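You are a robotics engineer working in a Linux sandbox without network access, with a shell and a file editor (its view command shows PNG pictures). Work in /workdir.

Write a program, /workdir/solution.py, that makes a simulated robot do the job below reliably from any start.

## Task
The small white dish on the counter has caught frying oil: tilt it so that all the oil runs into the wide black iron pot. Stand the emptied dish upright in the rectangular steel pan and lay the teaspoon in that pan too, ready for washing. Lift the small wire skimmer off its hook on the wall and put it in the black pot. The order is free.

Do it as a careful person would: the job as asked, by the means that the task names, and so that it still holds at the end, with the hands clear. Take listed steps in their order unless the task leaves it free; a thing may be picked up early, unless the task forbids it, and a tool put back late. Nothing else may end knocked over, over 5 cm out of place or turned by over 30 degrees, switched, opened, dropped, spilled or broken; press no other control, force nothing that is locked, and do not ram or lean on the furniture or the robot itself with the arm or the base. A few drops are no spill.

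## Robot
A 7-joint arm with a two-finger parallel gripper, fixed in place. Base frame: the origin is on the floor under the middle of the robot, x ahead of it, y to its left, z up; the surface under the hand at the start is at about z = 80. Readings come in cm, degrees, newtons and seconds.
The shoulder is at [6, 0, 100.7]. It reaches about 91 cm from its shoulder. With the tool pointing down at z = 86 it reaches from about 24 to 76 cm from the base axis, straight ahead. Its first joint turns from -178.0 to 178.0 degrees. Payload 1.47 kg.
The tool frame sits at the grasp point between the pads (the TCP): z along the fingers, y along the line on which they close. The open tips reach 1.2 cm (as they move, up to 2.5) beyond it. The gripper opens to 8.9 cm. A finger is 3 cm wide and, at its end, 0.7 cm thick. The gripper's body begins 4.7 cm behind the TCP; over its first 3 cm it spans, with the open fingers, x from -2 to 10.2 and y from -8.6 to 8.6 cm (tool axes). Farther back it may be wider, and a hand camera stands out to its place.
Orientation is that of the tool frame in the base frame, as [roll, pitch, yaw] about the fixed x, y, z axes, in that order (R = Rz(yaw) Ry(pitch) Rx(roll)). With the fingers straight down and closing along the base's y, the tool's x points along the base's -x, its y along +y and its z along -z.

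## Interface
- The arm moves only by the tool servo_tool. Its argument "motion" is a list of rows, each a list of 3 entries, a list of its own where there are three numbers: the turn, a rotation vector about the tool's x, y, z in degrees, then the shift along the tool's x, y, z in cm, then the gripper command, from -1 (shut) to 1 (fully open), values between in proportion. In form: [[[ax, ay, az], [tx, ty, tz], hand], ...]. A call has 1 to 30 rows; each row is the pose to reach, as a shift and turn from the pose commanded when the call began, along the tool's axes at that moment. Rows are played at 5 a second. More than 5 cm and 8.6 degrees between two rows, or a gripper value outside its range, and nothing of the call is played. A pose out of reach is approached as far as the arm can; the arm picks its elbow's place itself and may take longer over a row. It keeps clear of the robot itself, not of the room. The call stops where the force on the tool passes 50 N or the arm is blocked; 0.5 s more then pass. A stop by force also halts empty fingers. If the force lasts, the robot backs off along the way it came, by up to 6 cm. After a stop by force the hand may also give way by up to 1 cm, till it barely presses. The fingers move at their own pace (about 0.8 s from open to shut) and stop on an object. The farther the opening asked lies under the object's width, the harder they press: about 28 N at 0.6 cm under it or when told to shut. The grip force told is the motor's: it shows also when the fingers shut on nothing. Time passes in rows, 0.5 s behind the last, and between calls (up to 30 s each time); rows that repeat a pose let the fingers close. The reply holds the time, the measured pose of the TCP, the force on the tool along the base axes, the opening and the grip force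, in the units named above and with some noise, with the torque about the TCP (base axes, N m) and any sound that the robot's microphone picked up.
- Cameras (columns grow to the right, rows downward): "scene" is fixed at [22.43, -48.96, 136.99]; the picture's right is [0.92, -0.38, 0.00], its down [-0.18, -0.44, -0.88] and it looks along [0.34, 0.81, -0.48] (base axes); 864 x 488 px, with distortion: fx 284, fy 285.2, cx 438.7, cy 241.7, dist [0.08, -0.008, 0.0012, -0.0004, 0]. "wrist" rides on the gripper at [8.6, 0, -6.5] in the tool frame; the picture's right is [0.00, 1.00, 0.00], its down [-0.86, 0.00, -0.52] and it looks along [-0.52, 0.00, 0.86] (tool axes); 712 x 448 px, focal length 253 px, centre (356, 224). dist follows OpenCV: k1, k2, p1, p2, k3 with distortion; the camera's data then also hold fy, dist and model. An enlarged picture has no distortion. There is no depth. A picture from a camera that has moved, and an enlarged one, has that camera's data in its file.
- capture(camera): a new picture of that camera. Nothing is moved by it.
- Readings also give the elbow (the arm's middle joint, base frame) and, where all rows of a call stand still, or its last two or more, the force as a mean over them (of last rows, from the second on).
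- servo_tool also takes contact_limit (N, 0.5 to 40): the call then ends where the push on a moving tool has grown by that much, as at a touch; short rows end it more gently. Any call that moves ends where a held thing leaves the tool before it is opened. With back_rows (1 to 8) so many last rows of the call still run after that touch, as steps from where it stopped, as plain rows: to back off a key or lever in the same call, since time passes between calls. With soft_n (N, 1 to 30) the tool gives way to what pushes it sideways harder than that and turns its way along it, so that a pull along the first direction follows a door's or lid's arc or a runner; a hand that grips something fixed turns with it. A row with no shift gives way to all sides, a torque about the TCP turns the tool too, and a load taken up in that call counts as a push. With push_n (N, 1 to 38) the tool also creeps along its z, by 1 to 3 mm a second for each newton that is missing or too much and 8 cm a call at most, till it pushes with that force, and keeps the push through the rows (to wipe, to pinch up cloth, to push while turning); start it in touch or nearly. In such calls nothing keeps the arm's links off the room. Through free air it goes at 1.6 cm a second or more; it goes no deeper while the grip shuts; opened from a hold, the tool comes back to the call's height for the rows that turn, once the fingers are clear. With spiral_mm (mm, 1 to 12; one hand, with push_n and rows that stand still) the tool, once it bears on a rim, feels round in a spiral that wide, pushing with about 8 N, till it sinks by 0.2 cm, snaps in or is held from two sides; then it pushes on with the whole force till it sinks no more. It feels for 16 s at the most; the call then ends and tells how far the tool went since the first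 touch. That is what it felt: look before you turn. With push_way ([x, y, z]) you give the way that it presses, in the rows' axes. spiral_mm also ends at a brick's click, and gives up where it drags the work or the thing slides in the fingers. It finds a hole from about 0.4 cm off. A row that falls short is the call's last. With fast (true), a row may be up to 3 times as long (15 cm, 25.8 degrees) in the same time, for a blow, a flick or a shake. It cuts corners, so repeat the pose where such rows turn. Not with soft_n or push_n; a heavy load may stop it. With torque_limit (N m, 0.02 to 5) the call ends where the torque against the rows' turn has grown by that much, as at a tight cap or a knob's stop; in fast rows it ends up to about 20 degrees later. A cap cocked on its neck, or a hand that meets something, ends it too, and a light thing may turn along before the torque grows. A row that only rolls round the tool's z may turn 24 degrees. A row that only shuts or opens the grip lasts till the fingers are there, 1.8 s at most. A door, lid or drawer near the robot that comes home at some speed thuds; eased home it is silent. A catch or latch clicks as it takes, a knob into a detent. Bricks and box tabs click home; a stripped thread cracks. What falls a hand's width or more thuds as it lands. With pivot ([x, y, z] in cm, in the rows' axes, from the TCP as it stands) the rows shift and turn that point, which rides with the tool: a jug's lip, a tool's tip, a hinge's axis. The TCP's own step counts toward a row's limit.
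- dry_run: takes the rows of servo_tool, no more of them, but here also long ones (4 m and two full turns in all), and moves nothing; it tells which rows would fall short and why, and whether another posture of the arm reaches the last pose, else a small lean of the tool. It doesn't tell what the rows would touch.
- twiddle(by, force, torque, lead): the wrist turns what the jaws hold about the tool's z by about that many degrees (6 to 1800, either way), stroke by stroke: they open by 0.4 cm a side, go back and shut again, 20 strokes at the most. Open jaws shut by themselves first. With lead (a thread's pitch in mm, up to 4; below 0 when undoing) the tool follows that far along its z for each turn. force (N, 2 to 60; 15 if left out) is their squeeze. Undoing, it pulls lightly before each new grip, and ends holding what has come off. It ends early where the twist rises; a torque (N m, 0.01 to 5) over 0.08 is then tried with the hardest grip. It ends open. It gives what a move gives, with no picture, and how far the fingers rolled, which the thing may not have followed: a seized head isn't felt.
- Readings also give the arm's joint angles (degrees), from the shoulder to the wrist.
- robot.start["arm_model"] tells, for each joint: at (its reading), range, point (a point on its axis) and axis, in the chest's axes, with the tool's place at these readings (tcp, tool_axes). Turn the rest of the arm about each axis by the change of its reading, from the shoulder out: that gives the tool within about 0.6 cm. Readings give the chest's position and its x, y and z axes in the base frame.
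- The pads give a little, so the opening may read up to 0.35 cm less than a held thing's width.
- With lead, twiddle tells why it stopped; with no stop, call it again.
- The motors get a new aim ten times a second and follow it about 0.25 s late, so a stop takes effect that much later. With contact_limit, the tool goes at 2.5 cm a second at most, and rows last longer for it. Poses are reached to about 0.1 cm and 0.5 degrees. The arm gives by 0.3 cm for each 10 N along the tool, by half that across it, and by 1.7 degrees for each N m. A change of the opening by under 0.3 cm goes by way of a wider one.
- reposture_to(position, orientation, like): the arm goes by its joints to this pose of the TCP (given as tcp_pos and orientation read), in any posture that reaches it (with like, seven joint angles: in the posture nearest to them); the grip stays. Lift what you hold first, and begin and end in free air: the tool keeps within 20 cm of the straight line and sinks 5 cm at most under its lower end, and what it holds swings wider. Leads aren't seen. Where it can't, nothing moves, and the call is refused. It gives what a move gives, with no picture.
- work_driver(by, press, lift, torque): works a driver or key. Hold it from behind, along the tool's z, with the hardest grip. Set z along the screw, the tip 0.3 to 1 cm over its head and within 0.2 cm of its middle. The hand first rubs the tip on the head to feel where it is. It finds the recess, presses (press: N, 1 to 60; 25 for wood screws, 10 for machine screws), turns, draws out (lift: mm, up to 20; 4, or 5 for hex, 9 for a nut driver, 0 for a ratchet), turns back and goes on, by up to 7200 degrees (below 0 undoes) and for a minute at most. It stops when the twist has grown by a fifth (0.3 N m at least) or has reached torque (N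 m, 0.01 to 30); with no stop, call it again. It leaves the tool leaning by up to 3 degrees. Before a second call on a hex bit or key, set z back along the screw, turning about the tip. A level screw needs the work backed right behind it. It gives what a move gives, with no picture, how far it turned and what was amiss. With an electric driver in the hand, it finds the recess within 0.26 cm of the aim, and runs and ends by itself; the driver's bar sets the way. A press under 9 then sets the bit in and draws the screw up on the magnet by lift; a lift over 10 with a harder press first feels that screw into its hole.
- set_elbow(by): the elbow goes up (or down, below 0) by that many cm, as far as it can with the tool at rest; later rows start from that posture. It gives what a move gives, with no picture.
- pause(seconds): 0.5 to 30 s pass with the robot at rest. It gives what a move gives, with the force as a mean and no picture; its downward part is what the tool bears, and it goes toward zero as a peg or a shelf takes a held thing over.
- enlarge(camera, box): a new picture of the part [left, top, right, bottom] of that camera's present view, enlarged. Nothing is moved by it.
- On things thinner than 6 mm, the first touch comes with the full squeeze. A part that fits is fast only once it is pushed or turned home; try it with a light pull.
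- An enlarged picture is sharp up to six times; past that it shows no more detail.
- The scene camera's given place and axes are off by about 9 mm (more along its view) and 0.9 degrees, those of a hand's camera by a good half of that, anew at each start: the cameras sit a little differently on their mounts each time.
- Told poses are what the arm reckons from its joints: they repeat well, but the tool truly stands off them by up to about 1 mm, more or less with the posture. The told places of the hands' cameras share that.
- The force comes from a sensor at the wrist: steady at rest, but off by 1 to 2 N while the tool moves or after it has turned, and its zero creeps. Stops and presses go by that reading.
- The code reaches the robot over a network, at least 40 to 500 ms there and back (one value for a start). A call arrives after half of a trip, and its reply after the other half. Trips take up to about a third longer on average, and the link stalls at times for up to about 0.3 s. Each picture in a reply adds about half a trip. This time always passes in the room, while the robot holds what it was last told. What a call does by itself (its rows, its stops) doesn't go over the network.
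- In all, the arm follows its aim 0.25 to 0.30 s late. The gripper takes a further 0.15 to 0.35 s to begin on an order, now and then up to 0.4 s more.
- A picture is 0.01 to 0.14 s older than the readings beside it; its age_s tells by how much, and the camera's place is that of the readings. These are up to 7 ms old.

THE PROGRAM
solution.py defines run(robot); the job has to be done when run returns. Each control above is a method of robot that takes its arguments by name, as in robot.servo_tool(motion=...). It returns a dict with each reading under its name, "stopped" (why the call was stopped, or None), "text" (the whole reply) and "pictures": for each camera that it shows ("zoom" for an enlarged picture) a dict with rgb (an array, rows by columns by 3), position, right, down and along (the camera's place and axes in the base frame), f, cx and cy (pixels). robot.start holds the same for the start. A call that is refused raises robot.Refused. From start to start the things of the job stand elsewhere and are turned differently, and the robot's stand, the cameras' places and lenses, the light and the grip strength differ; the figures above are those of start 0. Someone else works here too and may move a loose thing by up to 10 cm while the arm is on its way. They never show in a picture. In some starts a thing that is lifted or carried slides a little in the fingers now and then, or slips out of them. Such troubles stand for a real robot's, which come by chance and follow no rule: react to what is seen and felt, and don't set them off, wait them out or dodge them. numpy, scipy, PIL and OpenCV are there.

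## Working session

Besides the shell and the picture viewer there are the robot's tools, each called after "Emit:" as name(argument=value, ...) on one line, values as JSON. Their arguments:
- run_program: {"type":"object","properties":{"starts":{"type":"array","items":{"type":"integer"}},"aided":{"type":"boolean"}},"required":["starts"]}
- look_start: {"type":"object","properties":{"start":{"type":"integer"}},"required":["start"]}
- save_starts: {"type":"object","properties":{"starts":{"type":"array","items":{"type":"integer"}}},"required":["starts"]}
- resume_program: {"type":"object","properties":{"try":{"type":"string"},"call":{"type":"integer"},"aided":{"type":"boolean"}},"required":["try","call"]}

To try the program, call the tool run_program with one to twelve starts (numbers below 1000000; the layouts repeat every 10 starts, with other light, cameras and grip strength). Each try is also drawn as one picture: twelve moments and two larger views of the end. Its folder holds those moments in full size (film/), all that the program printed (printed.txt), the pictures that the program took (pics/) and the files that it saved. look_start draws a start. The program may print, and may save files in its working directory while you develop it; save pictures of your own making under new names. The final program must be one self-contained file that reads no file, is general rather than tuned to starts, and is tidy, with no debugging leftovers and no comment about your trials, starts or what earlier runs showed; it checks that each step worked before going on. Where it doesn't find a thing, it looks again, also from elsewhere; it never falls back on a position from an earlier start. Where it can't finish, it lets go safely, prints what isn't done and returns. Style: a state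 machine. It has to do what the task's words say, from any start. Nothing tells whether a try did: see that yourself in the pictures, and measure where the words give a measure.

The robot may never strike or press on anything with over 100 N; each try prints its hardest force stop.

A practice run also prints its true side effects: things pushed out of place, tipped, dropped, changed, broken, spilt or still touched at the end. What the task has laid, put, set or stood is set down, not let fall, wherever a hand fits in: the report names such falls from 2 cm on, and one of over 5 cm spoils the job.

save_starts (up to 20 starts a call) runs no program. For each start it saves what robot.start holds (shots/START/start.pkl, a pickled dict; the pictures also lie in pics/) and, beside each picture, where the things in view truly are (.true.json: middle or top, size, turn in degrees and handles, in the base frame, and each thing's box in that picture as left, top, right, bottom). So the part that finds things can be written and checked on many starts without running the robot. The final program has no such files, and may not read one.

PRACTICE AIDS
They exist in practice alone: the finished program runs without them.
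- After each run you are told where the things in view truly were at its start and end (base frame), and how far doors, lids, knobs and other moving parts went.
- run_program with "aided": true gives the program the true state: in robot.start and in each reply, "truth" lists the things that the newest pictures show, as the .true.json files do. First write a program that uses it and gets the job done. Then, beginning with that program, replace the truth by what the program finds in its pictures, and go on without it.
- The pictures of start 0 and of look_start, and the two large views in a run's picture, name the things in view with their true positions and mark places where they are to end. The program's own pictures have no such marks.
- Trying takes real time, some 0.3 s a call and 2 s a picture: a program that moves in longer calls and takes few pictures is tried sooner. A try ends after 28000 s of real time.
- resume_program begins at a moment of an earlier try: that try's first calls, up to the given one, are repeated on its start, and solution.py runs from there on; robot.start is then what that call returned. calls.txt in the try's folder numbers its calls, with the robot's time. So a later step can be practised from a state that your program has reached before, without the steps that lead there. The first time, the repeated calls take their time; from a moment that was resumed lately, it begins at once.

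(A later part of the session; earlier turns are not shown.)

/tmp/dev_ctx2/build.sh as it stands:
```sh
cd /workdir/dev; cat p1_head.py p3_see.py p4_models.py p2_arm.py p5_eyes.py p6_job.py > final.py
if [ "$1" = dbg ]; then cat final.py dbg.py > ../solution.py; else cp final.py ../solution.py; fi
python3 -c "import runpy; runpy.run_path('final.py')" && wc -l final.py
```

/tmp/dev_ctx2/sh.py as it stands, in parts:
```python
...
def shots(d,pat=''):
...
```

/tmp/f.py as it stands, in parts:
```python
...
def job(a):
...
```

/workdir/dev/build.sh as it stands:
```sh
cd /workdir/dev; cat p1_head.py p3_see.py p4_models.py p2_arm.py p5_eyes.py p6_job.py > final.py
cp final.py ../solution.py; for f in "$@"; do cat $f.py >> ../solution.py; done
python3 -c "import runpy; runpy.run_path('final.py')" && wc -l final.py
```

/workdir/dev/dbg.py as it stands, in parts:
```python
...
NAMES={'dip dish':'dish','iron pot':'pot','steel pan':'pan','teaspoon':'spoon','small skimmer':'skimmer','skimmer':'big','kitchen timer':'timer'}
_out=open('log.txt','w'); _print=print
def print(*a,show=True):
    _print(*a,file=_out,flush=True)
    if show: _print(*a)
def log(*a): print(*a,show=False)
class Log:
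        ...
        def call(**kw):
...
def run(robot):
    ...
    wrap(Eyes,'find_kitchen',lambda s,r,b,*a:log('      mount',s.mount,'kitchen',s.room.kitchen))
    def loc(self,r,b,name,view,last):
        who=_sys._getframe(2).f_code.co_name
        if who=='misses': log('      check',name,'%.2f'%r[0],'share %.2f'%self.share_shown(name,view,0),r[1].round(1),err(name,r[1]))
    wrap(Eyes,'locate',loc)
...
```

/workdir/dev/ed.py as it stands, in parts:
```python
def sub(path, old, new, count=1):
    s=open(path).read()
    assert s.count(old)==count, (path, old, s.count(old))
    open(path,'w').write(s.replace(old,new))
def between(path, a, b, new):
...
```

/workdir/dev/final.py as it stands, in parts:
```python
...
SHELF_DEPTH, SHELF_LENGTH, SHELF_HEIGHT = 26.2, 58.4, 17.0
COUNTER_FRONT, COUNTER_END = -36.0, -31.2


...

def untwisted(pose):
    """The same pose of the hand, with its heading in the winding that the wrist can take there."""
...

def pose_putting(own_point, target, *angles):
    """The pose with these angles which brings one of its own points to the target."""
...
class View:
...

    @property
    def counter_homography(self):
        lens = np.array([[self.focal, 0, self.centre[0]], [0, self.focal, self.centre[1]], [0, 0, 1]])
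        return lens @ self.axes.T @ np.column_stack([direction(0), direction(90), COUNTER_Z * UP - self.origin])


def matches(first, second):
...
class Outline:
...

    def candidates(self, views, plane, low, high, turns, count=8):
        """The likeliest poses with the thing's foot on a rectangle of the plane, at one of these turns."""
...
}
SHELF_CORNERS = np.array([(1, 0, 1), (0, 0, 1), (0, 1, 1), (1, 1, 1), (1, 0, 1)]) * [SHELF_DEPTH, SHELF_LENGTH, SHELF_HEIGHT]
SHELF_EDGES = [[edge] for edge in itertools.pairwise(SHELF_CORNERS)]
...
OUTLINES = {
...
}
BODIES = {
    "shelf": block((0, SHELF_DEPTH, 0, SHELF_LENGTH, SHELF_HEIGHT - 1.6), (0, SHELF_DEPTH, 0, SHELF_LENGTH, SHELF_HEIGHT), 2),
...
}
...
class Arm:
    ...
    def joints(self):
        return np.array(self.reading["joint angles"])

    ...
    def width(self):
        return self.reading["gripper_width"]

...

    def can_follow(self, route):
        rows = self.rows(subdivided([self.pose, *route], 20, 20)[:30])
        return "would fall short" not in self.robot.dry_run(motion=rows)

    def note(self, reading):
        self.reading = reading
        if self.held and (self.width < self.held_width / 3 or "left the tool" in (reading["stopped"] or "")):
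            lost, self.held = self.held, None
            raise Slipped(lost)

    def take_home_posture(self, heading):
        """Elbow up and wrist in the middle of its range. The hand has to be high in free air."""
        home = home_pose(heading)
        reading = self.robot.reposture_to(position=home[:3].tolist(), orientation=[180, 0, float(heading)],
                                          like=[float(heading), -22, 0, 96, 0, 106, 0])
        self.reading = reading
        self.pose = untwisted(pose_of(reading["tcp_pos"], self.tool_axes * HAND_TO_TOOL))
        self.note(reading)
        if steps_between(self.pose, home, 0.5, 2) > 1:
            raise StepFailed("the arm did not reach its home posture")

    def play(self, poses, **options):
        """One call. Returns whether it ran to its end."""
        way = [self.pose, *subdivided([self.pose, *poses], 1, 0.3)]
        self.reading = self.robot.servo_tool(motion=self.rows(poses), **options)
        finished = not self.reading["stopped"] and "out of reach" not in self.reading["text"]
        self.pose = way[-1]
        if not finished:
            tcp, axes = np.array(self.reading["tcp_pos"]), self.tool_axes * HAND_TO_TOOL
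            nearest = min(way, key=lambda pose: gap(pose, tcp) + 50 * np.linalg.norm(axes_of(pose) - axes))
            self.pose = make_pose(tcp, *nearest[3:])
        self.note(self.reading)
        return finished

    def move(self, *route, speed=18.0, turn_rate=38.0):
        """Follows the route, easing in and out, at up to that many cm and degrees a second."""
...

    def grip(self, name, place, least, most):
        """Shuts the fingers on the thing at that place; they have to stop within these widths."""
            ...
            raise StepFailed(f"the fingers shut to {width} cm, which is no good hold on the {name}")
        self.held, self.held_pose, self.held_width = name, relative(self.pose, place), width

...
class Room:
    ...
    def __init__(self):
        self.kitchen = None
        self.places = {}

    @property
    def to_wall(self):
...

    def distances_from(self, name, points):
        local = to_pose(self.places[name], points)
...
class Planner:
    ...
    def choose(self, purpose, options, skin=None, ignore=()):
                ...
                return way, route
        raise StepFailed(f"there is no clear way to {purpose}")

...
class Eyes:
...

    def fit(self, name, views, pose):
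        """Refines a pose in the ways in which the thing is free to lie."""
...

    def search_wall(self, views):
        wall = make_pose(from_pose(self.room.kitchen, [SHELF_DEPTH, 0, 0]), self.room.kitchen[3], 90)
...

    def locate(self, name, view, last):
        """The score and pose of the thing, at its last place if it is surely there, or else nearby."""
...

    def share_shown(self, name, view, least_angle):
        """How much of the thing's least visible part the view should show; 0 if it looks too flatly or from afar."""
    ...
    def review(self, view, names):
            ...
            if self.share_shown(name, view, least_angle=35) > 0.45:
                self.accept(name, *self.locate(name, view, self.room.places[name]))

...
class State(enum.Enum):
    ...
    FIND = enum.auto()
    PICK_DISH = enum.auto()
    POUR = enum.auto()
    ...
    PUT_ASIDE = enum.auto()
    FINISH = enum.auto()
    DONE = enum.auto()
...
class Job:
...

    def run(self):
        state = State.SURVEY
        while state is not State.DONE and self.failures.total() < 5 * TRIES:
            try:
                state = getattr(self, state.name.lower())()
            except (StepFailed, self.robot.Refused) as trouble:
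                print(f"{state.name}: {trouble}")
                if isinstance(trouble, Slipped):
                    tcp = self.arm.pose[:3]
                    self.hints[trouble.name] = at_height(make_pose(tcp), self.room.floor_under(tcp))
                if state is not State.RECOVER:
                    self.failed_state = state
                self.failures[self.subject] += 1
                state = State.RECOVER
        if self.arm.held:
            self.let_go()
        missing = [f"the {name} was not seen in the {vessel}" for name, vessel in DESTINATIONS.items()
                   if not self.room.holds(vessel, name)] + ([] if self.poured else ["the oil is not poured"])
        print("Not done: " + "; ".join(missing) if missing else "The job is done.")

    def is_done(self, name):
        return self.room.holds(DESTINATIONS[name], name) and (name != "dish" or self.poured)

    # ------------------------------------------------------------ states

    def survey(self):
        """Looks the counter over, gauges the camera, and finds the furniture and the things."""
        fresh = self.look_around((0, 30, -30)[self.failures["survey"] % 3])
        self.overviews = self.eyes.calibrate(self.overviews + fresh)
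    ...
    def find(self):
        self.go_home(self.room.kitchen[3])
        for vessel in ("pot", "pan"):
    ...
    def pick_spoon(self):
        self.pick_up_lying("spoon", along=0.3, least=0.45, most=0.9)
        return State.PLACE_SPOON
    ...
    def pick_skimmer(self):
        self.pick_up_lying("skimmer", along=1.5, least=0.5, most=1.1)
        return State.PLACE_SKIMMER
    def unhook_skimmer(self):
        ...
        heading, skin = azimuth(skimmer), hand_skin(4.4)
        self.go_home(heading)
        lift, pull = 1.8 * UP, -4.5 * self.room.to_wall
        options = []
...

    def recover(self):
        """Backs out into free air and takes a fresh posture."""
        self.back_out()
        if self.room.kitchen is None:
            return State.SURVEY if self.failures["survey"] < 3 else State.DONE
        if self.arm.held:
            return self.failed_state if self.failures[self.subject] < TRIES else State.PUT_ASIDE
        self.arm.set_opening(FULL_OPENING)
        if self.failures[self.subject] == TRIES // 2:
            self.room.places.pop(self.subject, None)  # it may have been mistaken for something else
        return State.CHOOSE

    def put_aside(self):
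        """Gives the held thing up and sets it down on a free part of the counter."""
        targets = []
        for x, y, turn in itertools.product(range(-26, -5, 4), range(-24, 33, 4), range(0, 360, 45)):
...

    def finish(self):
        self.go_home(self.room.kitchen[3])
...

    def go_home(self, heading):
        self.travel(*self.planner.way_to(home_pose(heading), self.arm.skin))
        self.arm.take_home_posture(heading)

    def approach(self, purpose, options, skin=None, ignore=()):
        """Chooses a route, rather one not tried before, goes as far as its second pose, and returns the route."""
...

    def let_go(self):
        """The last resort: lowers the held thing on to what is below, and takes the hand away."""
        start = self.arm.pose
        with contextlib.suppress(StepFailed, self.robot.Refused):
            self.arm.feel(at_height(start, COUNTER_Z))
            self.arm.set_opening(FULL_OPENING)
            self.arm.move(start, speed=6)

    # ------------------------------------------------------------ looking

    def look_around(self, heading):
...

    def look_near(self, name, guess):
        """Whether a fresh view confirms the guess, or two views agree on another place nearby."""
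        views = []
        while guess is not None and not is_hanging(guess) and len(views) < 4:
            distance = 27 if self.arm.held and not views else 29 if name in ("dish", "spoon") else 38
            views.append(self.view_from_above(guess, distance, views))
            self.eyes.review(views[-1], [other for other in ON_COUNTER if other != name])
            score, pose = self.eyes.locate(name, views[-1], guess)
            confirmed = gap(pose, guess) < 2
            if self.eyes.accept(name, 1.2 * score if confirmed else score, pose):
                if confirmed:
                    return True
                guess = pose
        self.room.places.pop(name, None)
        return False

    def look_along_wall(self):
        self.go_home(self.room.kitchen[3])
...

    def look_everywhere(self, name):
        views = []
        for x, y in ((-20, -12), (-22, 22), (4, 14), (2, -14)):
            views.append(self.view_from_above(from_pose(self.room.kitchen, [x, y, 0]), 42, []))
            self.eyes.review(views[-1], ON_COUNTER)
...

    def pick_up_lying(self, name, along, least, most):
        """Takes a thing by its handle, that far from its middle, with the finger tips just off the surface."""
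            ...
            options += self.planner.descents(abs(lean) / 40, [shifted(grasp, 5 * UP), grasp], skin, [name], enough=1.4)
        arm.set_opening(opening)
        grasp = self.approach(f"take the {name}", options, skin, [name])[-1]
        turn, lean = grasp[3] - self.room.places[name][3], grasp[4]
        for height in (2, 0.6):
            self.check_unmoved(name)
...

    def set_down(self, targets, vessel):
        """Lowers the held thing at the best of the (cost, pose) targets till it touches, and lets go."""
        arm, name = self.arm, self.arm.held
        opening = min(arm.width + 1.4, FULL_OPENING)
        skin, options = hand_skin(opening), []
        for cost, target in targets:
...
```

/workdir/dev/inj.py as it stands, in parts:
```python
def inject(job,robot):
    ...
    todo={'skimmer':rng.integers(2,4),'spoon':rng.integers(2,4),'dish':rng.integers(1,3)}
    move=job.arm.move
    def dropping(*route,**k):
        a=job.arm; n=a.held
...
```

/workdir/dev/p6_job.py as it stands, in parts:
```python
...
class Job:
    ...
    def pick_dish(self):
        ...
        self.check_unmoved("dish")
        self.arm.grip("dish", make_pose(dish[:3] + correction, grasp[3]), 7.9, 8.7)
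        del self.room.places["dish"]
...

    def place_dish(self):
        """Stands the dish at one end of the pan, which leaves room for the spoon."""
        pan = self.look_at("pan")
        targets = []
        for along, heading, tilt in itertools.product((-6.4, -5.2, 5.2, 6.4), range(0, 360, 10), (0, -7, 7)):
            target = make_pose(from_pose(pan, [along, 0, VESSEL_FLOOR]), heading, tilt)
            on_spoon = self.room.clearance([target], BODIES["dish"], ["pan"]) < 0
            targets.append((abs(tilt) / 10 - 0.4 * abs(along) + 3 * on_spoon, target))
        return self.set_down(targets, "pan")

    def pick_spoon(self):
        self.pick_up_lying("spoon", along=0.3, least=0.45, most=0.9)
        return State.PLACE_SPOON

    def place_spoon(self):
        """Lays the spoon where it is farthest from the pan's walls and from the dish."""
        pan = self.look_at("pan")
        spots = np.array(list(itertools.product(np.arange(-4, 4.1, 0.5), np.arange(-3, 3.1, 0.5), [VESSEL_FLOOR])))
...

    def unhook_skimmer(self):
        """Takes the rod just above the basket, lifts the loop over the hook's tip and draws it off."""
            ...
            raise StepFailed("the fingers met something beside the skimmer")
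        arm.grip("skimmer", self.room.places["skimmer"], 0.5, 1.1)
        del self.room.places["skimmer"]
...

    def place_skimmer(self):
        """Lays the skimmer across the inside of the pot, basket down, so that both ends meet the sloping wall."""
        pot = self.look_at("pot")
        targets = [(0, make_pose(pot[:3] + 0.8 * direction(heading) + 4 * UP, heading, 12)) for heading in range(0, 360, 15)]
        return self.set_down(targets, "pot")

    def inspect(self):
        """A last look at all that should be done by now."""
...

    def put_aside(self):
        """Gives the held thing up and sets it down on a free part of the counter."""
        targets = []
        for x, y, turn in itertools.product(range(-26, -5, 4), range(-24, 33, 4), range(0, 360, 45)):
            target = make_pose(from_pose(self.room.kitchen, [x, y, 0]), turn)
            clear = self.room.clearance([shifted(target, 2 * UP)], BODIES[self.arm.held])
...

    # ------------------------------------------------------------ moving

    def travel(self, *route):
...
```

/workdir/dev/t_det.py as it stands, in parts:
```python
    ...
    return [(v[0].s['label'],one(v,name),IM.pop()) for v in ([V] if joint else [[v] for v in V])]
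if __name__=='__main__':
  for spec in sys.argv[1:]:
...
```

```bash
cd /workdir/dev; python3 - <<'EOF'
from ed import *
# ---- arm
between(A,'    def can_follow','    def note','''    def can_follow(self, route):
        sketches = (subdivided([self.pose, *route], step, step) for step in itertools.count(4, 2))
        rows = self.rows(next(poses for poses in sketches if len(poses) <= 30))
        return "would fall short" not in self.robot.dry_run(motion=rows)

    def measured_pose(self, way):
        """The hand's pose by the readings, with its angles as near as can be to those of a pose on this way."""
        tcp, axes = np.array(self.reading["tcp_pos"]), self.tool_axes * HAND_TO_TOOL
        near = min(way, key=lambda pose: gap(pose, tcp) + 50 * np.linalg.norm(axes_of(pose) - axes))[3:]
        fit = least_squares(lambda angles: np.append(axes_of(make_pose(tcp, *angles)) - axes, (angles - near) / 500), near)
        return make_pose(tcp, *fit.x)

''')
between(A,'    def take_home_posture','    def move','''    def take_home_posture(self, heading):
        """Elbow up and wrist in the middle of its range. The hand has to be empty and high in free air."""
        home = home_pose(heading)
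        self.note(self.robot.reposture_to(position=home[:3].tolist(), orientation=[180, 0, float(heading)],
                                          like=[float(heading), -22, 0, 96, 0, 106, 0]))
        self.pose = self.measured_pose([self.pose, home])
        if steps_between(self.pose, home, 0.5, 2) > 1:
            raise StepFailed("the arm did not reach its home posture")

    def raise_elbow(self):
        """Brings the joints back from their ends, with the hand at rest."""
        with contextlib.suppress(self.robot.Refused):
            self.note(self.robot.set_elbow(by=20))

    def play(self, poses, **options):
        """One call. Returns whether it ran to its end."""
        self.reading = self.robot.servo_tool(motion=self.rows(poses), **options)
        finished = not self.reading["stopped"] and "out of reach" not in self.reading["text"]
        self.pose = poses[-1] if finished else self.measured_pose(subdivided([self.pose, *poses], 1, 1))
        self.note(self.reading)
        return finished

''')
sub(A,"self.pose = self.measured_pose([self.pose, home])","self.pose = untwisted(self.measured_pose([self.pose, home]))")
sub(A,'''        self.places = {}
''','''        self.places = {}
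        self.fallen = set()  # things that may lie anyhow, and have not been set down properly
''')
sub(H,'COUNTER_FRONT, COUNTER_END = -36.0, -31.2\n','COUNTER_FRONT, COUNTER_END = -36.0, -31.2\n')
sub(M,'SHELF_CORNERS = ','''# Beyond the work area lie other utensils, among them a larger skimmer, which are no part of the job.
WORK_AREA = (COUNTER_FRONT, COUNTER_END), (SHELF_DEPTH, SHELF_LENGTH - 10)
SHELF_CORNERS = ''')
# ---- eyes
between(E,'    def fit(','    def search_wall','''    def may_be_askew(self, name):
        return name == "skimmer" or (name == "spoon" and name in self.room.fallen)

    def fit(self, name, views, pose):
        """Refines a pose in the ways in which the thing is free to lie, as far as the views can tell them."""
        if is_hanging(pose):
            return OUTLINES[name].refine(views, pose, (0, 1, 2))
        free = (0, 1) if name in ("dish", "pot") else (0, 1, 3)
        if self.may_be_askew(name):
            free += (2, 4) if len(views) > 1 else ()
        elif name in BODIES:
            pose = at_height(pose, self.room.floor_under(pose[:3]))
        score, pose = OUTLINES[name].refine(views, pose, free)
        return score * (box_distance(to_pose(self.room.kitchen, pose[:3])[:2], *WORK_AREA) < 0), pose

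    def candidates(self, name, views, height, near, count):
        """Likely level poses that high over the counter, within a hand's length of that point or anywhere."""
        low, high = (0, 0) if height > SHELF_HEIGHT else WORK_AREA[0], WORK_AREA[1]
        if near is not None:
            middle = to_pose(self.room.kitchen, near[:3])[:2]
            low, high = np.clip([middle - 15, middle + 15], low, high)
        return OUTLINES[name].candidates(views, shifted(self.room.kitchen, height * UP), low, high, OUTLINES[name].turns, count)

    def search(self, name, views, near=None):
        """The best score and pose of the thing, near that point or anywhere."""
        middle = self.room.kitchen if near is None else near
        ready = self.suited(views, at_height(middle, COUNTER_Z))
        poses = self.candidates(name, ready, 0, near, 30)
        if name in BODIES:
            poses = [pose for pose in poses if self.room.clearance([pose], BODIES[name], BODIES) > -0.7]
        rated = [self.fit(name, ready, pose) for pose in poses[:8]]
        for height in (2, 7, SHELF_HEIGHT + 2) if self.may_be_askew(name) and len(views) > 1 else ():
            ready = self.suited(views, at_height(middle, COUNTER_Z + height))
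            rated += [self.fit(name, ready, OUTLINES[name].tilted(ready, view, pose))
                      for view in ready for pose in self.candidates(name, [view], height, near, 6)]
        return best_of(rated)

''')
between(E,'    def locate(','    def share_shown','''    def locate(self, name, views, last):
        """The score and pose of the thing, at its last place if it is surely there, or else nearby."""
        score, pose = self.fit(name, self.suited(views, last), last)
        if score < OUTLINES[name].sure and not is_hanging(last):
            rival_score, rival = self.search(name, views, last)
            if rival_score > max(score + 0.05, OUTLINES[name].sure):
                return rival_score, rival
        return score, pose

''')
sub(E,'self.locate(name, view, self','self.locate(name, [view], self',2)
sub(S,'''    def candidates(self''','''    def tilted(self, views, source, pose):
        """Of the heights and leans that look much like this level pose in the source view, the best in all views."""
        head = self.weights[0] @ self.points
        spot = from_pose(pose, head)
        ray = unit(source.origin - spot)
        axes = unit(direction(pose[3]) + np.outer(np.linspace(-0.64, 0.64, 17), ray))
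        return max((pose_putting(head, spot + rise * ray, bearing(axis), np.degrees(np.arcsin(axis[2])))
                    for rise in np.linspace(-3, 3, 13) for axis in axes), key=functools.partial(self.score, views))

    def candidates(self''')
# ---- job
between(J,'    def run(self):','    # ------------------------------------------------------------ states','''    def run(self):
        state = State.SURVEY
        while state is not State.DONE and self.failures[self.subject] < 2 * TRIES:
            try:
                state = getattr(self, state.name.lower())()
            except (StepFailed, self.robot.Refused) as trouble:
                self.note_trouble(state, trouble)
                state = State.RECOVER
        if self.arm.held:
            self.let_go()
        missing = [f"the {name} has not been set down in the {vessel}" for name, vessel in DESTINATIONS.items()
                   if not self.is_done(name)] + ([] if self.poured else ["the oil is not poured"])
        print("Not done: " + "; ".join(missing) if missing else "The job is done.")

    def note_trouble(self, state, trouble):
        print(f"{state.name}: {trouble}")
        self.failures[self.subject] += 1
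        if state is not State.RECOVER:
            self.failed_state = state
        if isinstance(trouble, Slipped):
            tcp = self.arm.pose[:3]
            self.hints[trouble.name] = at_height(make_pose(tcp), self.room.floor_under(tcp))
            self.room.fallen.add(trouble.name)

    def is_done(self, name):
        return self.room.holds(DESTINATIONS[name], name) and name not in self.room.fallen and (name != "dish" or self.poured)

''')
between(J,'    def recover(self):','    def put_aside','''    def recover(self):
        """Backs out into free air, and tries again or gives the thing up."""
        self.back_out()
        failures = self.failures[self.subject]
        if self.room.kitchen is None:
            return State.SURVEY if failures < 3 else State.DONE
        if self.arm.held:
            self.arm.raise_elbow()
            return self.failed_state if failures < TRIES else State.PUT_ASIDE if failures < TRIES + 2 else State.LET_GO
        self.arm.set_opening(max(self.arm.opening, 2))
        if failures == TRIES // 2:
            self.room.places.pop(self.subject, None)  # it may have been mistaken for something else
        return State.CHOOSE

''')
between(J,'    def let_go(self):','    # ------------------------------------------------------------ looking','')
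sub(J,'''    def finish(self):''','''    def let_go(self):
        """The last resort: lowers the held thing on to what is below, and takes the hand away."""
        start = self.arm.pose
        with contextlib.suppress(StepFailed, self.robot.Refused):
            self.arm.feel(at_height(start, COUNTER_Z))
            self.arm.set_opening(self.arm.release_opening)
            self.arm.move(start, speed=6)
        return State.DONE if self.arm.held else State.CHOOSE

    def finish(self):''')
sub(J,'    FINISH = enum.auto()','    LET_GO = enum.auto()\n    FINISH = enum.auto()')
sub(A,'''    @property
    def tool_axes''','''    @property
    def release_opening(self):
        return min(self.width + 1.4, FULL_OPENING)

    @property
    def tool_axes''')
sub(J,'''        arm, name = self.arm, self.arm.held
        opening = min(arm.width + 1.4, FULL_OPENING)
''','''        arm, name, opening = self.arm, self.arm.held, self.arm.release_opening
''')
sub(J,'''        arm.set_opening(opening)
        self.back_out()
        arm.set_opening(FULL_OPENING)
''','''        self.room.fallen.discard(name)
        arm.set_opening(opening)
        self.back_out()
''')
between(J,'    def go_home(','    def approach','''    def go_home(self):
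        self.travel(*self.planner.way_to(home_pose(self.room.kitchen[3]), self.arm.skin))
        self.arm.take_home_posture(self.room.kitchen[3])
        self.arm.set_opening(FULL_OPENING)

''')
sub(J,'self.go_home(self.room.kitchen[3])','self.go_home()',4)
sub(J,'''        if self.room.kitchen is None:
            self.arm.take_home_posture(heading)
        else:
            self.go_home(heading)
''','''        self.arm.take_home_posture(heading)
''')
sub(J,'        self.go_home(heading)\n','        self.go_home()\n')
between(J,'    def look_near','    def look_along_wall','''    def look_near(self, name, guess):
        """Whether a fresh view confirms the guess, or two views agree on another place nearby."""
        views, needed = [], 2 if name in self.room.fallen else 1
        while guess is not None and not is_hanging(guess) and len(views) < 3 + needed:
            distance = 27 if self.arm.held and not views else 29 if name in ("dish", "spoon") else 38
            views.append(self.view_from_above(guess, distance, views))
            self.eyes.review(views[-1], [other for other in ON_COUNTER if other != name])
            score, pose = self.eyes.locate(name, views[-2:] if self.eyes.may_be_askew(name) else views[-1:], guess)
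            confirmed = gap(pose, guess) < 2 and len(views) >= needed
            if self.eyes.accept(name, 1.2 * score if confirmed else score, pose):
                if confirmed:
                    return True
                guess = pose
        self.room.places.pop(name, None)
        return False

''')
sub(J,'''    def look_everywhere(self, name):
        views = []
''','''    def look_everywhere(self, name):
        self.room.fallen.add(name)
        views = []
''')
sub(D,"def loc(self,r,b,name,view,last):\n","def loc(self,r,b,name,view,last):\n        view=view[0]\n")
EOF
bash build.sh dbg; cd ..; cat > dev/t_tumble.py <<'EOF'
import sys,glob,time,types,numpy as np,re
sys.path.insert(0,'/workdir/dev')
from sh import shots
import final as F
np.set_printoptions(precision=1,suppress=True,linewidth=200)
TN={'spoon':'teaspoon','skimmer':'small skimmer','dish':'dip dish'}
name=sys.argv[1]
for st in sys.argv[2:]:
    d=sorted(glob.glob(f'runs/*_start{st}'))[-1]; L=open(d+'/log.txt').read()
    n0=int(re.search(r'pic # (\d+)',L[L.index('INJECT drop '+name):])[1])
    S=[s for s in shots(d,'FIND view_from_above') if s['n']>=n0][:4]
    S=[s for i,s in enumerate(S) if s['n']<=n0+5*i]
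    room=F.Room(); room.kitchen=S[0]['kitchen']; room.places={k:v for k,v in S[-1]['places'].items() if k!=name}; room.fallen.add(name)
    E=F.Eyes(None,room); V=[F.View(s['pic'],s['mount'],s['blockers']) for s in S]
    T=[t for s in S for t in s['truth'] if t['name']==TN[name]]
    if not T: print(st,'unseen'); c=np.zeros(3); t={'yaw':0,'tilt':0}
    else: t=T[-1]; c=np.array(t['centre'])
    hint=np.array([float(x) for x in re.search(r'INJECT drop %s \[([^\]]*)'%name,L)[1].split()]); hint=F.at_height(F.make_pose(hint[:3]),80)
    print(st,'true',c,t['yaw'],t['tilt'],'hint',hint[:2])
    for i in range(len(V)):
        t0=time.process_time(); sc,p=E.search(name,V[max(i-1,0):i+1],hint); print('   ',i,'%.2f'%sc,p,'err %.1f'%np.linalg.norm(p[:2]-c[:2]) if p is not None else '','cpu %.0f'%(time.process_time()-t0))
EOF
(python3 dev/t_tumble.py spoon 30 31 32 33 35 38 39 > /tmp/a.txt &  python3 dev/t_tumble.py skimmer 30 31 32 33 36 38 > /tmp/b.txt; wait); cat /tmp/a.txt /tmp/b.txt | sed -E 's/ +/ /g'
```

```text
1373 final.py
30 true [ 5.2 60.3 0.8] 88.0 176 hint [25. 42.9]
 0 0.12 [23.4 28.2 80. 85.1 0. 0. ] err 36.9 cpu 1
 1 0.17 [ 34.1 35.7 83.5 155.6 -5.1 0. ] err 38.0 cpu 7
 2 0.21 [ 42.5 41.5 83.7 -46.4 14.8 0. ] err 41.8 cpu 7
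 3 0.16 [ 36.6 35.2 80.7 161. -6.6 0. ] err 40.2 cpu 7
31 true [54.5 33. 82.2] 123.0 168 hint [52.1 31.5]
 0 0.22 [56.5 28.7 80. 96.9 0. 0. ] err 4.7 cpu 1
 1 0.30 [ 54.6 33. 80.6 122.8 -13.7 0. ] err 0.1 cpu 7
 2 0.25 [ 55.5 34.9 78. 145.9 19.6 0. ] err 2.1 cpu 7
 3 0.24 [ 54.1 32.8 81.7 117.9 -23.2 0. ] err 0.5 cpu 6
32 true [60.1 33.4 83.3] 135.0 24 hint [52.7 31.5]
 0 0.16 [ 54.4 40.5 80. 303.3 0. 0. ] err 9.1 cpu 1
 1 0.28 [ 60.4 33.4 82.3 136.2 -21.4 0. ] err 0.3 cpu 7
 2 0.26 [ 60.3 33.3 82.5 134.9 -22.7 0. ] err 0.2 cpu 7
 3 0.25 [ 60.2 33.2 82.6 134.6 -22.9 0. ] err 0.2 cpu 7
33 true [29.6 19.6 83.3] 31.0 25 hint [29.9 19.4]
 0 0.20 [ 37.7 24.7 80. 217.6 0. 0. ] err 9.6 cpu 1
 1 0.27 [ 29.8 19.6 82.3 29.4 -23.3 0. ] err 0.2 cpu 7
 2 0.28 [ 29.6 19.6 82.7 30.4 -23.6 0. ] err 0.0 cpu 7
 3 0.26 [ 29.5 19.6 82.8 31.6 -21.9 0. ] err 0.1 cpu 7
35 true [ 32.4 -12.2 80.7] 75.0 13 hint [33.7 -7.7]
 0 0.42 [ 32.4 -12.5 80. 75.5 0. 0. ] err 0.3 cpu 1
 1 0.40 [ 32.4 -12.5 80.2 75.7 1. 0. ] err 0.3 cpu 7
38 true [32.9 31.2 82.7] -144.0 21 hint [27.8 27.4]
 0 0.35 [ 33. 31.3 80. 215. 0. 0. ] err 0.1 cpu 1
 1 0.34 [ 32.9 31.4 81.9 -144. -17.8 0. ] err 0.2 cpu 7
39 true [31.5 21.4 83.3] 54.0 27 hint [31.2 20.8]
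 0 0.18 [ 37.8 28.5 80. 221.9 0. 0. ] err 9.5 cpu 1
 1 0.27 [ 31.3 21.2 82.9 55.4 -22.6 0. ] err 0.3 cpu 7
 2 0.29 [ 31.6 21. 82.4 56.4 -20.9 0. ] err 0.4 cpu 7
 3 0.24 [ 31.5 21.1 82.4 53.2 -23.3 0. ] err 0.3 cpu 7
30 true [65.1 3.7 86. ] -78.0 66 hint [56.7 6.2]
 0 0.13 [44.6 -3.1 80. 94.3 0. 0. ] err 21.5 cpu 1
 1 0.20 [66.8 2.2 80.6 -5. 0.3 0. ] err 2.3 cpu 9
 2 0.22 [65.3 4.1 84.5 13.6 8.9 0. ] err 0.4 cpu 9
 3 0.49 [65. 3.9 85.8 11.3 25.6 0. ] err 0.2 cpu 8
31 true [71.1 27.7 98.1] -167.0 92 hint [75.6 14.1]
 0 0.10 [ 78.9 -0.8 80. 267.7 0. 0. ] err 29.5 cpu 1
 1 0.36 [ 70.8 27.7 98.5 102.9 -2.7 0. ] err 0.3 cpu 11
 2 0.37 [ 70.9 27.7 98.3 103.3 -2. 0. ] err 0.2 cpu 11
32 true [58.2 -3. 85.5] -80.0 114 hint [53.8 -4. ]
 0 0.00 None cpu 1
 1 0.39 [ 57.9 -3.1 85.4 10.1 -21.9 0. ] err 0.3 cpu 9
 2 0.38 [ 57.9 -3.1 85.3 10.5 -22.1 0. ] err 0.3 cpu 8
 3 0.34 [ 58.1 -3. 85.2 10. -21.5 0. ] err 0.1 cpu 9
33 true [45.9 -4.2 80.7] -25.0 90 hint [ 52.7 -11.8]
 0 0.13 [ 39. 0.1 80. 271.4 0. 0. ] err 8.1 cpu 1
 1 0.39 [46. -4.2 80.3 64. 3.8 0. ] err 0.1 cpu 8
 2 0.44 [46.1 -4.2 80.4 64.3 2.1 0. ] err 0.2 cpu 9
 3 0.49 [46. -4.2 80.9 64. -1.8 0. ] err 0.1 cpu 9
36 true [ 42.1 -49.5 85.4] 47.0 64 hint [ 50.9 -35.6]
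 0 0.00 None cpu 1
 1 0.45 [ 41.9 -49.5 85.5 -40.4 20.5 0. ] err 0.2 cpu 10
 2 0.30 [ 42.4 -50.5 83.8 -42.5 8.1 0. ] err 1.0 cpu 9
 3 0.32 [ 42.4 -49.7 86.2 -40.8 17.5 0. ] err 0.4 cpu 9
38 true [63.5 -1.8 85.6] -87.0 68 hint [61.9 -2.7]
 0 0.00 None cpu 1
 1 0.45 [63.4 -1.7 85.4 1.2 23.6 0. ] err 0.1 cpu 8
 2 0.45 [63.3 -1.7 85.4 1.1 24. 0. ] err 0.2 cpu 7
 3 0.43 [63.4 -1.7 85.3 1.2 23.5 0. ] err 0.1 cpu 9
```

```bash
cd /workdir/dev; python3 - <<'EOF'
from ed import *
sub(E,'''        if score < OUTLINES[name].sure and not is_hanging(last):
''','''        if (score < OUTLINES[name].sure or name in self.room.fallen) and not is_hanging(last):
''')
between(J,'    def pick_up_lying','    def set_down','''    def pick_up_lying(self, name, spots, least, most):
        """Takes a thing at one of these spots along its handle, with the finger tips just off what it lies on."""
        arm, places, opening = self.arm, self.room.places, 3.0
        skin, options = hand_skin(opening), []
        for along, depth, turn, lean in itertools.product(spots, (1.5, 0.3), (0, 180), (0, 20, -20, 40)):
            spot, heading, side = from_pose(places[name], [along, 0, 0]), places[name][3] + turn, np.sign(lean)
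            spot[2] = max(self.room.floor_under(spot), spot[2] - depth) + 0.6
            lowest = [-1.5 * side, 0, -tip_reach(opening)]
            nearly = untwisted(pose_putting(lowest, spot - side * direction(heading), heading, lean))
            cost = abs(lean) / 40 + abs(along - spots[0]) / 5 - depth / 2
            options += self.planner.descents(cost, [shifted(nearly, 4.5 * UP), nearly], skin, [name], enough=1.4)
        arm.set_opening(opening)
        hold = relative(places[name], self.approach(f"take the {name}", options, skin, [name])[-1])
        for height in (1.4, 0):
            self.check_unmoved(name)
            if arm.feel(shifted(wound_like(composed(places[name], hold), arm.pose[3]), height * UP)):
                raise StepFailed(f"the fingers met something above the {name}")
        self.check_unmoved(name)
        if arm.feel(shifted(arm.pose, -1.2 * UP), speed=1, force=2.5):
            arm.move(shifted(arm.pose, 0.2 * UP))
        arm.grip(name, places[name], least, most)
        del places[name]
        self.back_out()

''')
between(H,'def untwisted','def pose_putting','''def wound_like(pose, heading):
    """The same pose, with its heading within half a turn of this one."""
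    return make_pose(pose[:3], heading + wrapped(pose[3] - heading), *pose[4:])


def untwisted(pose):
    """The same pose of the hand, with its heading in the winding that the wrist can take there."""
    return wound_like(pose, azimuth(pose))


''')
sub(J,'along=0.3, least=0.45','spots=(0.3, -2, -4), least=0.45')
sub(J,'along=1.5, least=0.5','spots=(1.5, 3.5, 5.5), least=0.5')
EOF
bash build.sh dbg; cd ..; cat > dev/fake.py <<'EOF'
import sys,glob,pickle,json,io,contextlib,numpy as np,types,time
sys.path.insert(0,'/workdir/dev')
import final as F
from final import *
np.set_printoptions(precision=1,suppress=True,linewidth=200)
def layout(k):
    S=pickle.load(open(f'runs/009_start{20+k}/shots.pkl','rb')); s=[x for x in S if 'PICK_DISH' in x['tag']][0]
    P=dict(s['places']); P['skimmer']=[x for x in S if 'UNHOOK' in x['tag']][0]['places']['skimmer']
    return pickle.load(open(f'shots/{k}/start.pkl','rb')),s['kitchen'],P
RIM={'pot':circle(14,48)+2*UP,'pan':OUTLINES['pan'].points-2*UP,'dish':BODIES['dish'],'spoon':BODIES['spoon']}
def displaced(K,P,name,rng):
    R=Room(); R.kitchen=K; R.places={k:v for k,v in P.items() if k not in(name,'skimmer')}
    for _ in range(300):
        p=shifted(P[name],rng.uniform(5,10)*direction(rng.uniform(0,360))); p[3]+=rng.uniform(-10,10); pts=from_pose(p,RIM[name]); loc=to_pose(K,pts)
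        if R.distances(pts).min()>.8 and loc[:,0].min()>COUNTER_FRONT and all(R.outside(v,pts).min()>.8 for v in('pot','pan') if v!=name): return p
def trial(k,name,seed):
    start,K,P=layout(k); rng=np.random.default_rng(seed)
    if name:
        p=displaced(K,P,name,rng)
        if p is None: return None
        P[name]=p
    robot=types.SimpleNamespace(start=start,Refused=type('R',(Exception,),{}))
    J=Job(robot); a,e,r=J.arm,J.eyes,J.room; kin=J.planner.kinematics; a.reading=dict(start); r.kitchen=K; r.places.update({k:v for k,v in P.items() if k!='skimmer'}); plans=[]
    def play(poses,**k):
        q=a.joints
        for p in poses:
            q=kin.solve(q,p)
            if q is None: a.reading['stopped']=None; return False
            a.pose=p; a.reading['joint angles']=q
        return True
    def feel(p,speed=0,force=3):
        if force==2.5: p=shifted(p,(2 if a.held else .6)*UP)
        play(subdivided([a.pose,p],2,5)); return force==2.5
    def home(h): a.pose=home_pose(h); a.reading['joint angles']=kin.solve(np.array([h,-22,0,96,0,106,0.]),a.pose,40)
    def opening(o):
        if a.held: P[a.held]=composed(a.pose,a.held_pose); P[a.held][4:]*=a.held=='skimmer'
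        a.held=None; a.opening=o; a.reading['gripper_width']=o or {'dish':8.3,'spoon':.64,'skimmer':.76}[J.subject]
    a.play,a.feel,a.take_home_posture,a.set_opening=play,feel,home,opening
    a.can_follow=lambda r:True; a.wait=lambda s:0; a.raise_elbow=lambda:0
    e.capture=lambda:types.SimpleNamespace(origin=from_pose(a.pose,CAMERA_IN_HAND)); e.review=lambda *a:0; e.misses=lambda *a:False; e.sees_oil=lambda *a:False
    e.locate=lambda n,*a:(1,P[n]); e.search_wall=lambda v:(1,P['skimmer'])
    ch=J.planner.choose
    def choose(purpose,o,skin=None,ignore=()):
        w,route=ch(purpose,o,skin,ignore)
        if 'view' not in purpose and 'wall' not in purpose: plans.append((purpose,route[-1],r.clearance(subdivided(route,2,5),a.skin if skin is None else skin,ignore)))
        return w,route
    J.planner.choose=choose
    J.survey=lambda:(home(0),State.CHOOSE)[1]; F.TRIES=2
    with contextlib.redirect_stdout(io.StringIO()) as out: J.run()
    return (relative(K,p)[[0,1,3]] if name else ''),list(dict.fromkeys(out.getvalue().strip().split('\n'))),plans
def one(c):
    try: return c,trial(*c)
    except Exception as x:
        import traceback; return c,('',[traceback.format_exc()[-400:],''],[])
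if __name__=='__main__':
    import multiprocessing as mp
    C=eval(sys.argv[1]); n=bad=0
    for c,res in mp.Pool(2).imap(one,C):
        if res is None: continue
        n+=1
        if len(res[1])>1 or len(sys.argv)>2: bad+=len(res[1])>1; print(c,res[0],' | '.join(x.replace('there is no clear way to','NO WAY') for x in res[1][:-1][:2]),'->',res[1][-1][:8],flush=True)
        if len(sys.argv)>2:
            for p in res[2]: print('     ',p[0],p[1],'%.1f'%p[2])
    print(n,'cases',bad,'with trouble')
EOF
export OMP_NUM_THREADS=1 OPENBLAS_NUM_THREADS=1; time python3 dev/fake.py "[(k,None,0) for k in range(10)]+[(k,n,s) for n in ('dish','pot','pan','spoon') for k in range(10) for s in range(4)]"
```

```text
1373 final.py
(5, 'dish', 0)  nal.py", line 861, in search
    ready = self.suited(views, at_height(middle, COUNTER_Z))
  File "/workdir/dev/final.py", line 832, in suited
    return [dataclasses.replace(view, blockers=view.blockers + shelf, scale=0.5 if gap(view.origin, point) < 17 else 1.0)
                                               ^^^^^^^^^^^^^
AttributeError: 'types.SimpleNamespace' object has no attribute 'blockers'
 -> 
(9, 'dish', 1)  nal.py", line 861, in search
    ready = self.suited(views, at_height(middle, COUNTER_Z))
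  File "/workdir/dev/final.py", line 832, in suited
    return [dataclasses.replace(view, blockers=view.blockers + shelf, scale=0.5 if gap(view.origin, point) < 17 else 1.0)
                                               ^^^^^^^^^^^^^
AttributeError: 'types.SimpleNamespace' object has no attribute 'blockers'
 -> 
(0, 'pot', 2) [ 4.1 -8.1 -3.1] POUR: NO WAY pour -> Not done
(1, 'pot', 0) [ 2.1 -3.6 -9.2] POUR: NO WAY pour | PLACE_SKIMMER: NO WAY set the skimmer down -> Not done
(1, 'pot', 3) [ 3.5 -6.3  6. ] POUR: NO WAY pour -> Not done
(3, 'pot', 2) [ 4.1 -8.1 -3.1] POUR: NO WAY pour -> Not done
(4, 'pot', 2) [ 4.2 -8.1 -3.1] POUR: NO WAY pour -> Not done
(4, 'pot', 3) [ 4.  -7.2 -0.1] POUR: NO WAY pour -> Not done
(6, 'pot', 2) [ 3.5 -8.8 -4.5] POUR: NO WAY pour -> Not done
(6, 'pot', 3) [ 2.6 -6.4 -1.3] POUR: NO WAY pour -> Not done
(7, 'pot', 2) [ 4.  -8.  -3.1] POUR: NO WAY pour -> Not done
(8, 'pot', 2) [ 4.1 -8.1 -3.1] POUR: NO WAY pour -> Not done
(9, 'pot', 0) [ 0.5 -6.4 -9.2] POUR: NO WAY pour -> Not done
Still running in the background as job /tmp/bash_jobs.1000/cba7d9a2db17 (pid 4010).
```

```bash
cd /workdir; grep -A100 "^(9, 'pot', 0)" /tmp/bash_jobs.1000/cba7d9a2db17/stdout | cut -c1-170; cat /tmp/bash_jobs.1000/cba7d9a2db17/stderr; python3 - <<'EOF'
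import sys; sys.path.insert(0,'dev')
from fake import *
for k in range(10):
    s,K,P=layout(k); print(k,'shoulder',to_pose(K,SHOULDER)[:2],*[(n,relative(K,P[n])[[0,1,3]].round().tolist()) for n in('dish','pan','spoon')])
for k,s in((5,0),(9,1)):
    _,K,P=layout(k); print(k,relative(K,displaced(K,P,'dish',np.random.default_rng(s))))
EOF
```

```text
(9, 'pot', 0) [ 0.5 -6.4 -9.2] POUR: NO WAY pour -> Not done
(1, 'pan', 1) [-0.2 21.8 82.3] PLACE_DISH: NO WAY set the dish down | PLACE_SPOON: NO WAY set the spoon down -> Not done
(2, 'pan', 1) [ -3.   23.2 160.2] PLACE_SPOON: NO WAY set the spoon down -> Not done
(5, 'pan', 1) [ -7.5  25.4 170.4] PLACE_SPOON: NO WAY set the spoon down -> Not done
170 cases 16 with trouble

real	17m49.329s
user	34m43.241s
sys	0m1.999s
0 shoulder [-53.2 -17. ] ('dish', [-12.0, 3.0, -0.0]) ('pan', [-17.0, 22.0, 155.0]) ('spoon', [-27.0, -5.0, -11.0])
1 shoulder [-53.1  -7.1] ('dish', [-24.0, -8.0, 0.0]) ('pan', [-7.0, 24.0, 89.0]) ('spoon', [-33.0, 15.0, -70.0])
2 shoulder [-53. -12.] ('dish', [-32.0, -5.0, -0.0]) ('pan', [-10.0, 25.0, 167.0]) ('spoon', [-31.0, 10.0, 108.0])
3 shoulder [-53.2  -2. ] ('dish', [-12.0, 3.0, 0.0]) ('pan', [-22.0, 23.0, -1.0]) ('spoon', [-31.0, -6.0, 21.0])
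4 shoulder [-53.  -7.] ('dish', [-12.0, 3.0, 0.0]) ('pan', [-24.0, 23.0, 40.0]) ('spoon', [-29.0, -4.0, -169.0])
5 shoulder [-57.8  -1.9] ('dish', [-5.0, 6.0, -0.0]) ('pan', [-15.0, 28.0, 178.0]) ('spoon', [-31.0, -10.0, 78.0])
6 shoulder [-54.9  -7.3] ('dish', [-21.0, 8.0, -0.0]) ('pan', [-25.0, 27.0, 9.0]) ('spoon', [-25.0, -5.0, -138.0])
7 shoulder [-57.9  -2. ] ('dish', [-12.0, 3.0, 0.0]) ('pan', [-17.0, 22.0, -0.0]) ('spoon', [-30.0, -4.0, 178.0])
8 shoulder [-53.3 -12. ] ('dish', [-12.0, 3.0, -0.0]) ('pan', [-24.0, 20.0, 9.0]) ('spoon', [-28.0, -2.0, -147.0])
9 shoulder [-53.2  -6.9] ('dish', [-3.0, 18.0, -0.0]) ('pan', [-23.0, 20.0, 5.0]) ('spoon', [-23.0, 1.0, 59.0])
5 [3.8 8.2 0.  4.6 0.  0. ]
9 [ 3.9 16.   0.  -7.1  0.   0. ]
```

```bash
cd /workdir/dev; python3 - <<'EOF'
from ed import *
between(J,'    def place_dish','    def unhook_skimmer','''    def place_dish(self):
        self.look_at("pan")
        return self.set_down(self.dish_targets(), "pan")

    def pick_spoon(self):
        self.pick_up_lying("spoon", (0.3, -2, -4), self.spoon_targets())
        return State.PLACE_SPOON

    def place_spoon(self):
        self.look_at("pan")
        return self.set_down(self.spoon_targets(), "pan")

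    def pick_skimmer(self):
        self.pick_up_lying("skimmer", (1.5, 3.5, 5.5), self.skimmer_targets())
        return State.PLACE_SKIMMER

''')
between(J,'    def place_skimmer','    def inspect','''    def place_skimmer(self):
        self.look_at("pot")
        return self.set_down(self.skimmer_targets(), "pot")

''')
between(J,'    def put_aside','    def let_go','''    def put_aside(self):
        """Gives the held thing up."""
        return self.set_down(self.free_spots(), None)

''')
sub(J,'''    # ------------------------------------------------------------ moving
''','''    # ------------------------------------------------------------ where things go, as lists of (cost, pose)

    def dish_targets(self):
        """At one end of the pan, which leaves room for the spoon."""
        targets = []
        for along, heading, tilt in itertools.product((-6.4, -5.2, 5.2, 6.4), range(0, 360, 10), (0, -7, 7)):
            target = make_pose(from_pose(self.room.places["pan"], [along, 0, VESSEL_FLOOR]), heading, tilt)
            on_spoon = self.room.clearance([target], BODIES["dish"], ["pan"]) < 0
            targets.append((abs(tilt) / 10 - 0.4 * abs(along) + 3 * on_spoon, target))
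        return targets

    def spoon_targets(self):
        """On the pan's floor, as far as can be from its walls and from the dish."""
        pan, floor, targets = self.room.places["pan"], PAN_HALF - 2.7, []
        dish = to_pose(pan, self.room.places["dish"][:3])[:2] if self.room.holds("pan", "dish") else (6.4, 0)
        spots = np.array(list(itertools.product(np.arange(-5, 5.1, 0.5), np.arange(-4, 4.1, 0.5), [VESSEL_FLOOR])))
        for turn in range(0, 360, 6):
            points = (from_pose(make_pose(np.zeros(3), turn), BODIES["spoon"]) + spots[:, None])[..., :2]
            from_dish = np.linalg.norm(points - dish, axis=2) - DISH_RADIUS
            margins = np.minimum(-box_distance(points, -floor, floor), from_dish).min(axis=1)
            for index, roll in itertools.product(np.argsort(-margins)[:5], (0, -30, 30)):
                if margins[index] > -1:
                    target = make_pose(from_pose(pan, spots[index]), pan[3] + turn, 0, roll)
                    targets.append((abs(roll) / 20 - min(margins[index], 1.2), target))
        return targets

    def skimmer_targets(self):
        """Across the inside of the pot, basket down, so that both ends meet the sloping wall."""
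        middle = self.room.places["pot"][:3] + 4.6 * UP
        return [(0, make_pose(middle + 0.8 * direction(heading), heading, 10)) for heading in range(0, 360, 15)]

    def free_spots(self):
        """On the counter, nearby and away from the other things."""
        targets = []
        for x, y, turn in itertools.product(range(-26, -5, 4), range(-24, 33, 4), range(0, 360, 45)):
            target = make_pose(from_pose(self.room.kitchen, [x, y, 0.5]), turn)
            clear = self.room.clearance([shifted(target, 2 * UP)], BODIES[self.arm.held])
            if clear > 1 and self.room.floor_under(target[:3]) == COUNTER_Z:
                targets.append((gap(target, self.arm.pose) / 50 - min(clear, 3), target))
        return targets

    # ------------------------------------------------------------ moving
''')
sub(J,'def pick_up_lying(self, name, spots, least, most):\n        """Takes a thing at one of these spots along its handle, with the finger tips just off what it lies on."""',
'''def pick_up_lying(self, name, spots, targets):
        """Takes a thing at one of these spots along its handle, if possible so that the hand will fit at a target."""''')
sub(J,'''            cost = abs(lean) / 40 + abs(along - spots[0]) / 5 - depth / 2
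''','''            hold = relative(places[name], shifted(nearly, -0.6 * UP))
            fits = any(self.room.clearance([composed(target, hold)], releasing, [name]) > 0.4 for _, target in targets)
            cost = abs(lean) / 40 + abs(along - spots[0]) / 5 - depth / 2 - 3 * fits
''')
sub(J,'''        skin, options = hand_skin(opening), []
        for along, depth''','''        skin, releasing, options = hand_skin(opening), hand_skin(2.1), []
        for along, depth''')
sub(J,'arm.grip(name, places[name], least, most)','arm.grip(name, places[name])')
sub(J,', grasp[3]), 7.9, 8.7)',', grasp[3]))')
sub(J,'self.room.places["skimmer"], 0.5, 1.1)','self.room.places["skimmer"])')
between(A,'    def grip(','        self.held, self.held_pose, self.held_width = name','''    def grip(self, name, place):
        """Shuts the fingers on the thing at that place, and checks the width at which they stop."""
        opening, (least, most) = self.opening, GRIP_WIDTHS[name]
        self.set_opening(0.0)
        width = self.width
        if not least <= width <= most:
            self.set_opening(opening)
            raise StepFailed(f"the fingers shut to {width} cm, which is no good hold on the {name}")
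''')
sub(M,'BODIES = {','GRIP_WIDTHS = {"dish": (7.9, 8.7), "spoon": (0.45, 1.1), "skimmer": (0.5, 1.1)}\nBODIES = {')
sub('fake.py',"if R.distances(pts).min()>.8 and","if (name!='pot' or gap(p,K)>16) and R.distances(pts).min()>.8 and")
sub('fake.py',"e.search_wall=","e.search=e.locate; e.search_wall=")
EOF
bash build.sh dbg inj; cd ..; export OMP_NUM_THREADS=1 OPENBLAS_NUM_THREADS=1; time python3 dev/fake.py "[(2,'pan',1),(5,'pan',1),(2,None,0),(1,None,0)]" v
```

```text
1394 final.py
(2, 'pan', 1) [ -3.   23.2 160.2] PLACE_SPOON: NO WAY set the spoon down -> Not done
      take the dish [  27.1    7.3   82.7 -100.8   30.     0. ] 2.5
      pour [ 59.7  -4.7  95.2  72.3 -60.    0. ] 2.8
      set the dish down [ 49.9  37.3  83.1 -50.   30.   -0. ] 0.4
      take the spoon [ 28.   22.1  83.  107.5   0.    0. ] 2.1
      set the spoon down [45.2 20.2 83.1 45.   0.   0. ] 2.1
      take the skimmer [ 78.9  19.7 133.2  14.3  90.    0. ] 3.3
      set the skimmer down [62.  -2.8 85.7  0.  10.  14.3] 3.5
(5, 'pan', 1) [ -7.5  25.4 170.4]  -> The job 
      take the dish [ 58.5   8.4  82.7 -30.9  42.    0. ] 2.0
      pour [ 65.1 -13.4  95.2  78.3 -63.    0. ] 1.7
      set the dish down [ 51.1  28.4  83.1 110.   42.   -0. ] 0.9
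      take the spoon [33.3 -7.3 83.  77.9  0.   0. ] 2.1
      set the spoon down [ 58.4  26.   82.6 -51.3   0.   30. ] 0.6
      take the skimmer [ 83.4   9.6 133.2   6.7  90.    0. ] 4.0
      set the skimmer down [ 66.9 -12.8  85.8 -15.   10.    6.5] 3.8
(2, None, 0)   -> The job 
      take the dish [  27.1    7.3   82.7 -100.8   30.     0. ] 2.5
      pour [ 59.7  -4.7  95.2  72.3 -60.    0. ] 2.8
      set the dish down [ 43.7  38.6  83.1 120.   30.   -0. ] 0.9
      take the spoon [ 28.   22.1  83.  107.5   0.    0. ] 2.1
      set the spoon down [ 52.   36.9  83.  125.2   0.    0. ] 1.1
      take the skimmer [ 78.9  19.7 133.2  14.3  90.    0. ] 3.3
      set the skimmer down [62.  -2.8 85.7  0.  10.  14.3] 3.5
(1, None, 0)   -> The job 
      take the dish [ 35.2  -0.8  82.7 108.5  30.    0. ] 2.4
      pour [ 63.1  -6.7  95.2 115.3 -60.    0. ] 1.5
      set the dish down [51.8 36.4 83.1 40.  30.  -0. ] 1.1
      take the spoon [ 26.   21.7  83.  110.2   0.    0. ] 2.1
      set the spoon down [ 51.9  27.   83.  125.4   0.    0. ] 1.3
      take the skimmer [ 78.6  14.8 133.4  10.9  90.    0. ] 3.9
      set the skimmer down [63.8 -4.8 85.7  0.  10.  10.9] 3.6
4 cases 1 with trouble
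real	1m3.027s
user	1m49.683s
sys	0m0.653s
```

```bash
cd /workdir/dev; python3 - <<'EOF'
from ed import *
sub(E,'pose = at_height(pose, self.room.floor_under(pose[:3]))','pose = self.room.lying_under(pose)')
sub(J,'''            tcp = self.arm.pose[:3]
            self.hints[trouble.name] = at_height(make_pose(tcp), self.room.floor_under(tcp))
''','''            self.hints[trouble.name] = self.room.lying_under(self.arm.pose)
''')
sub(A,'''    def distances_from(''','''    def lying_under(self, pose):
        return make_pose([*pose[:2], self.floor_under(pose[:3])], pose[3])

    def distances_from(''')
sub('inj.py',"    move=job.arm.move\n","    keep=['skimmer','spoon','dish','skimmer','spoon'][rng.integers(5)]; todo={k:v if k==keep else -1 for k,v in todo.items()}\n    move=job.arm.move\n")
sub(D,"    if show: _print(*a)\n","    if show and a not in _said: _print(*a); _said.append(a)\n")
sub(D,"_print=print\n","_print=print; _said=[]\n")
EOF
bash build.sh dbg inj
```

```text
1396 final.py
```

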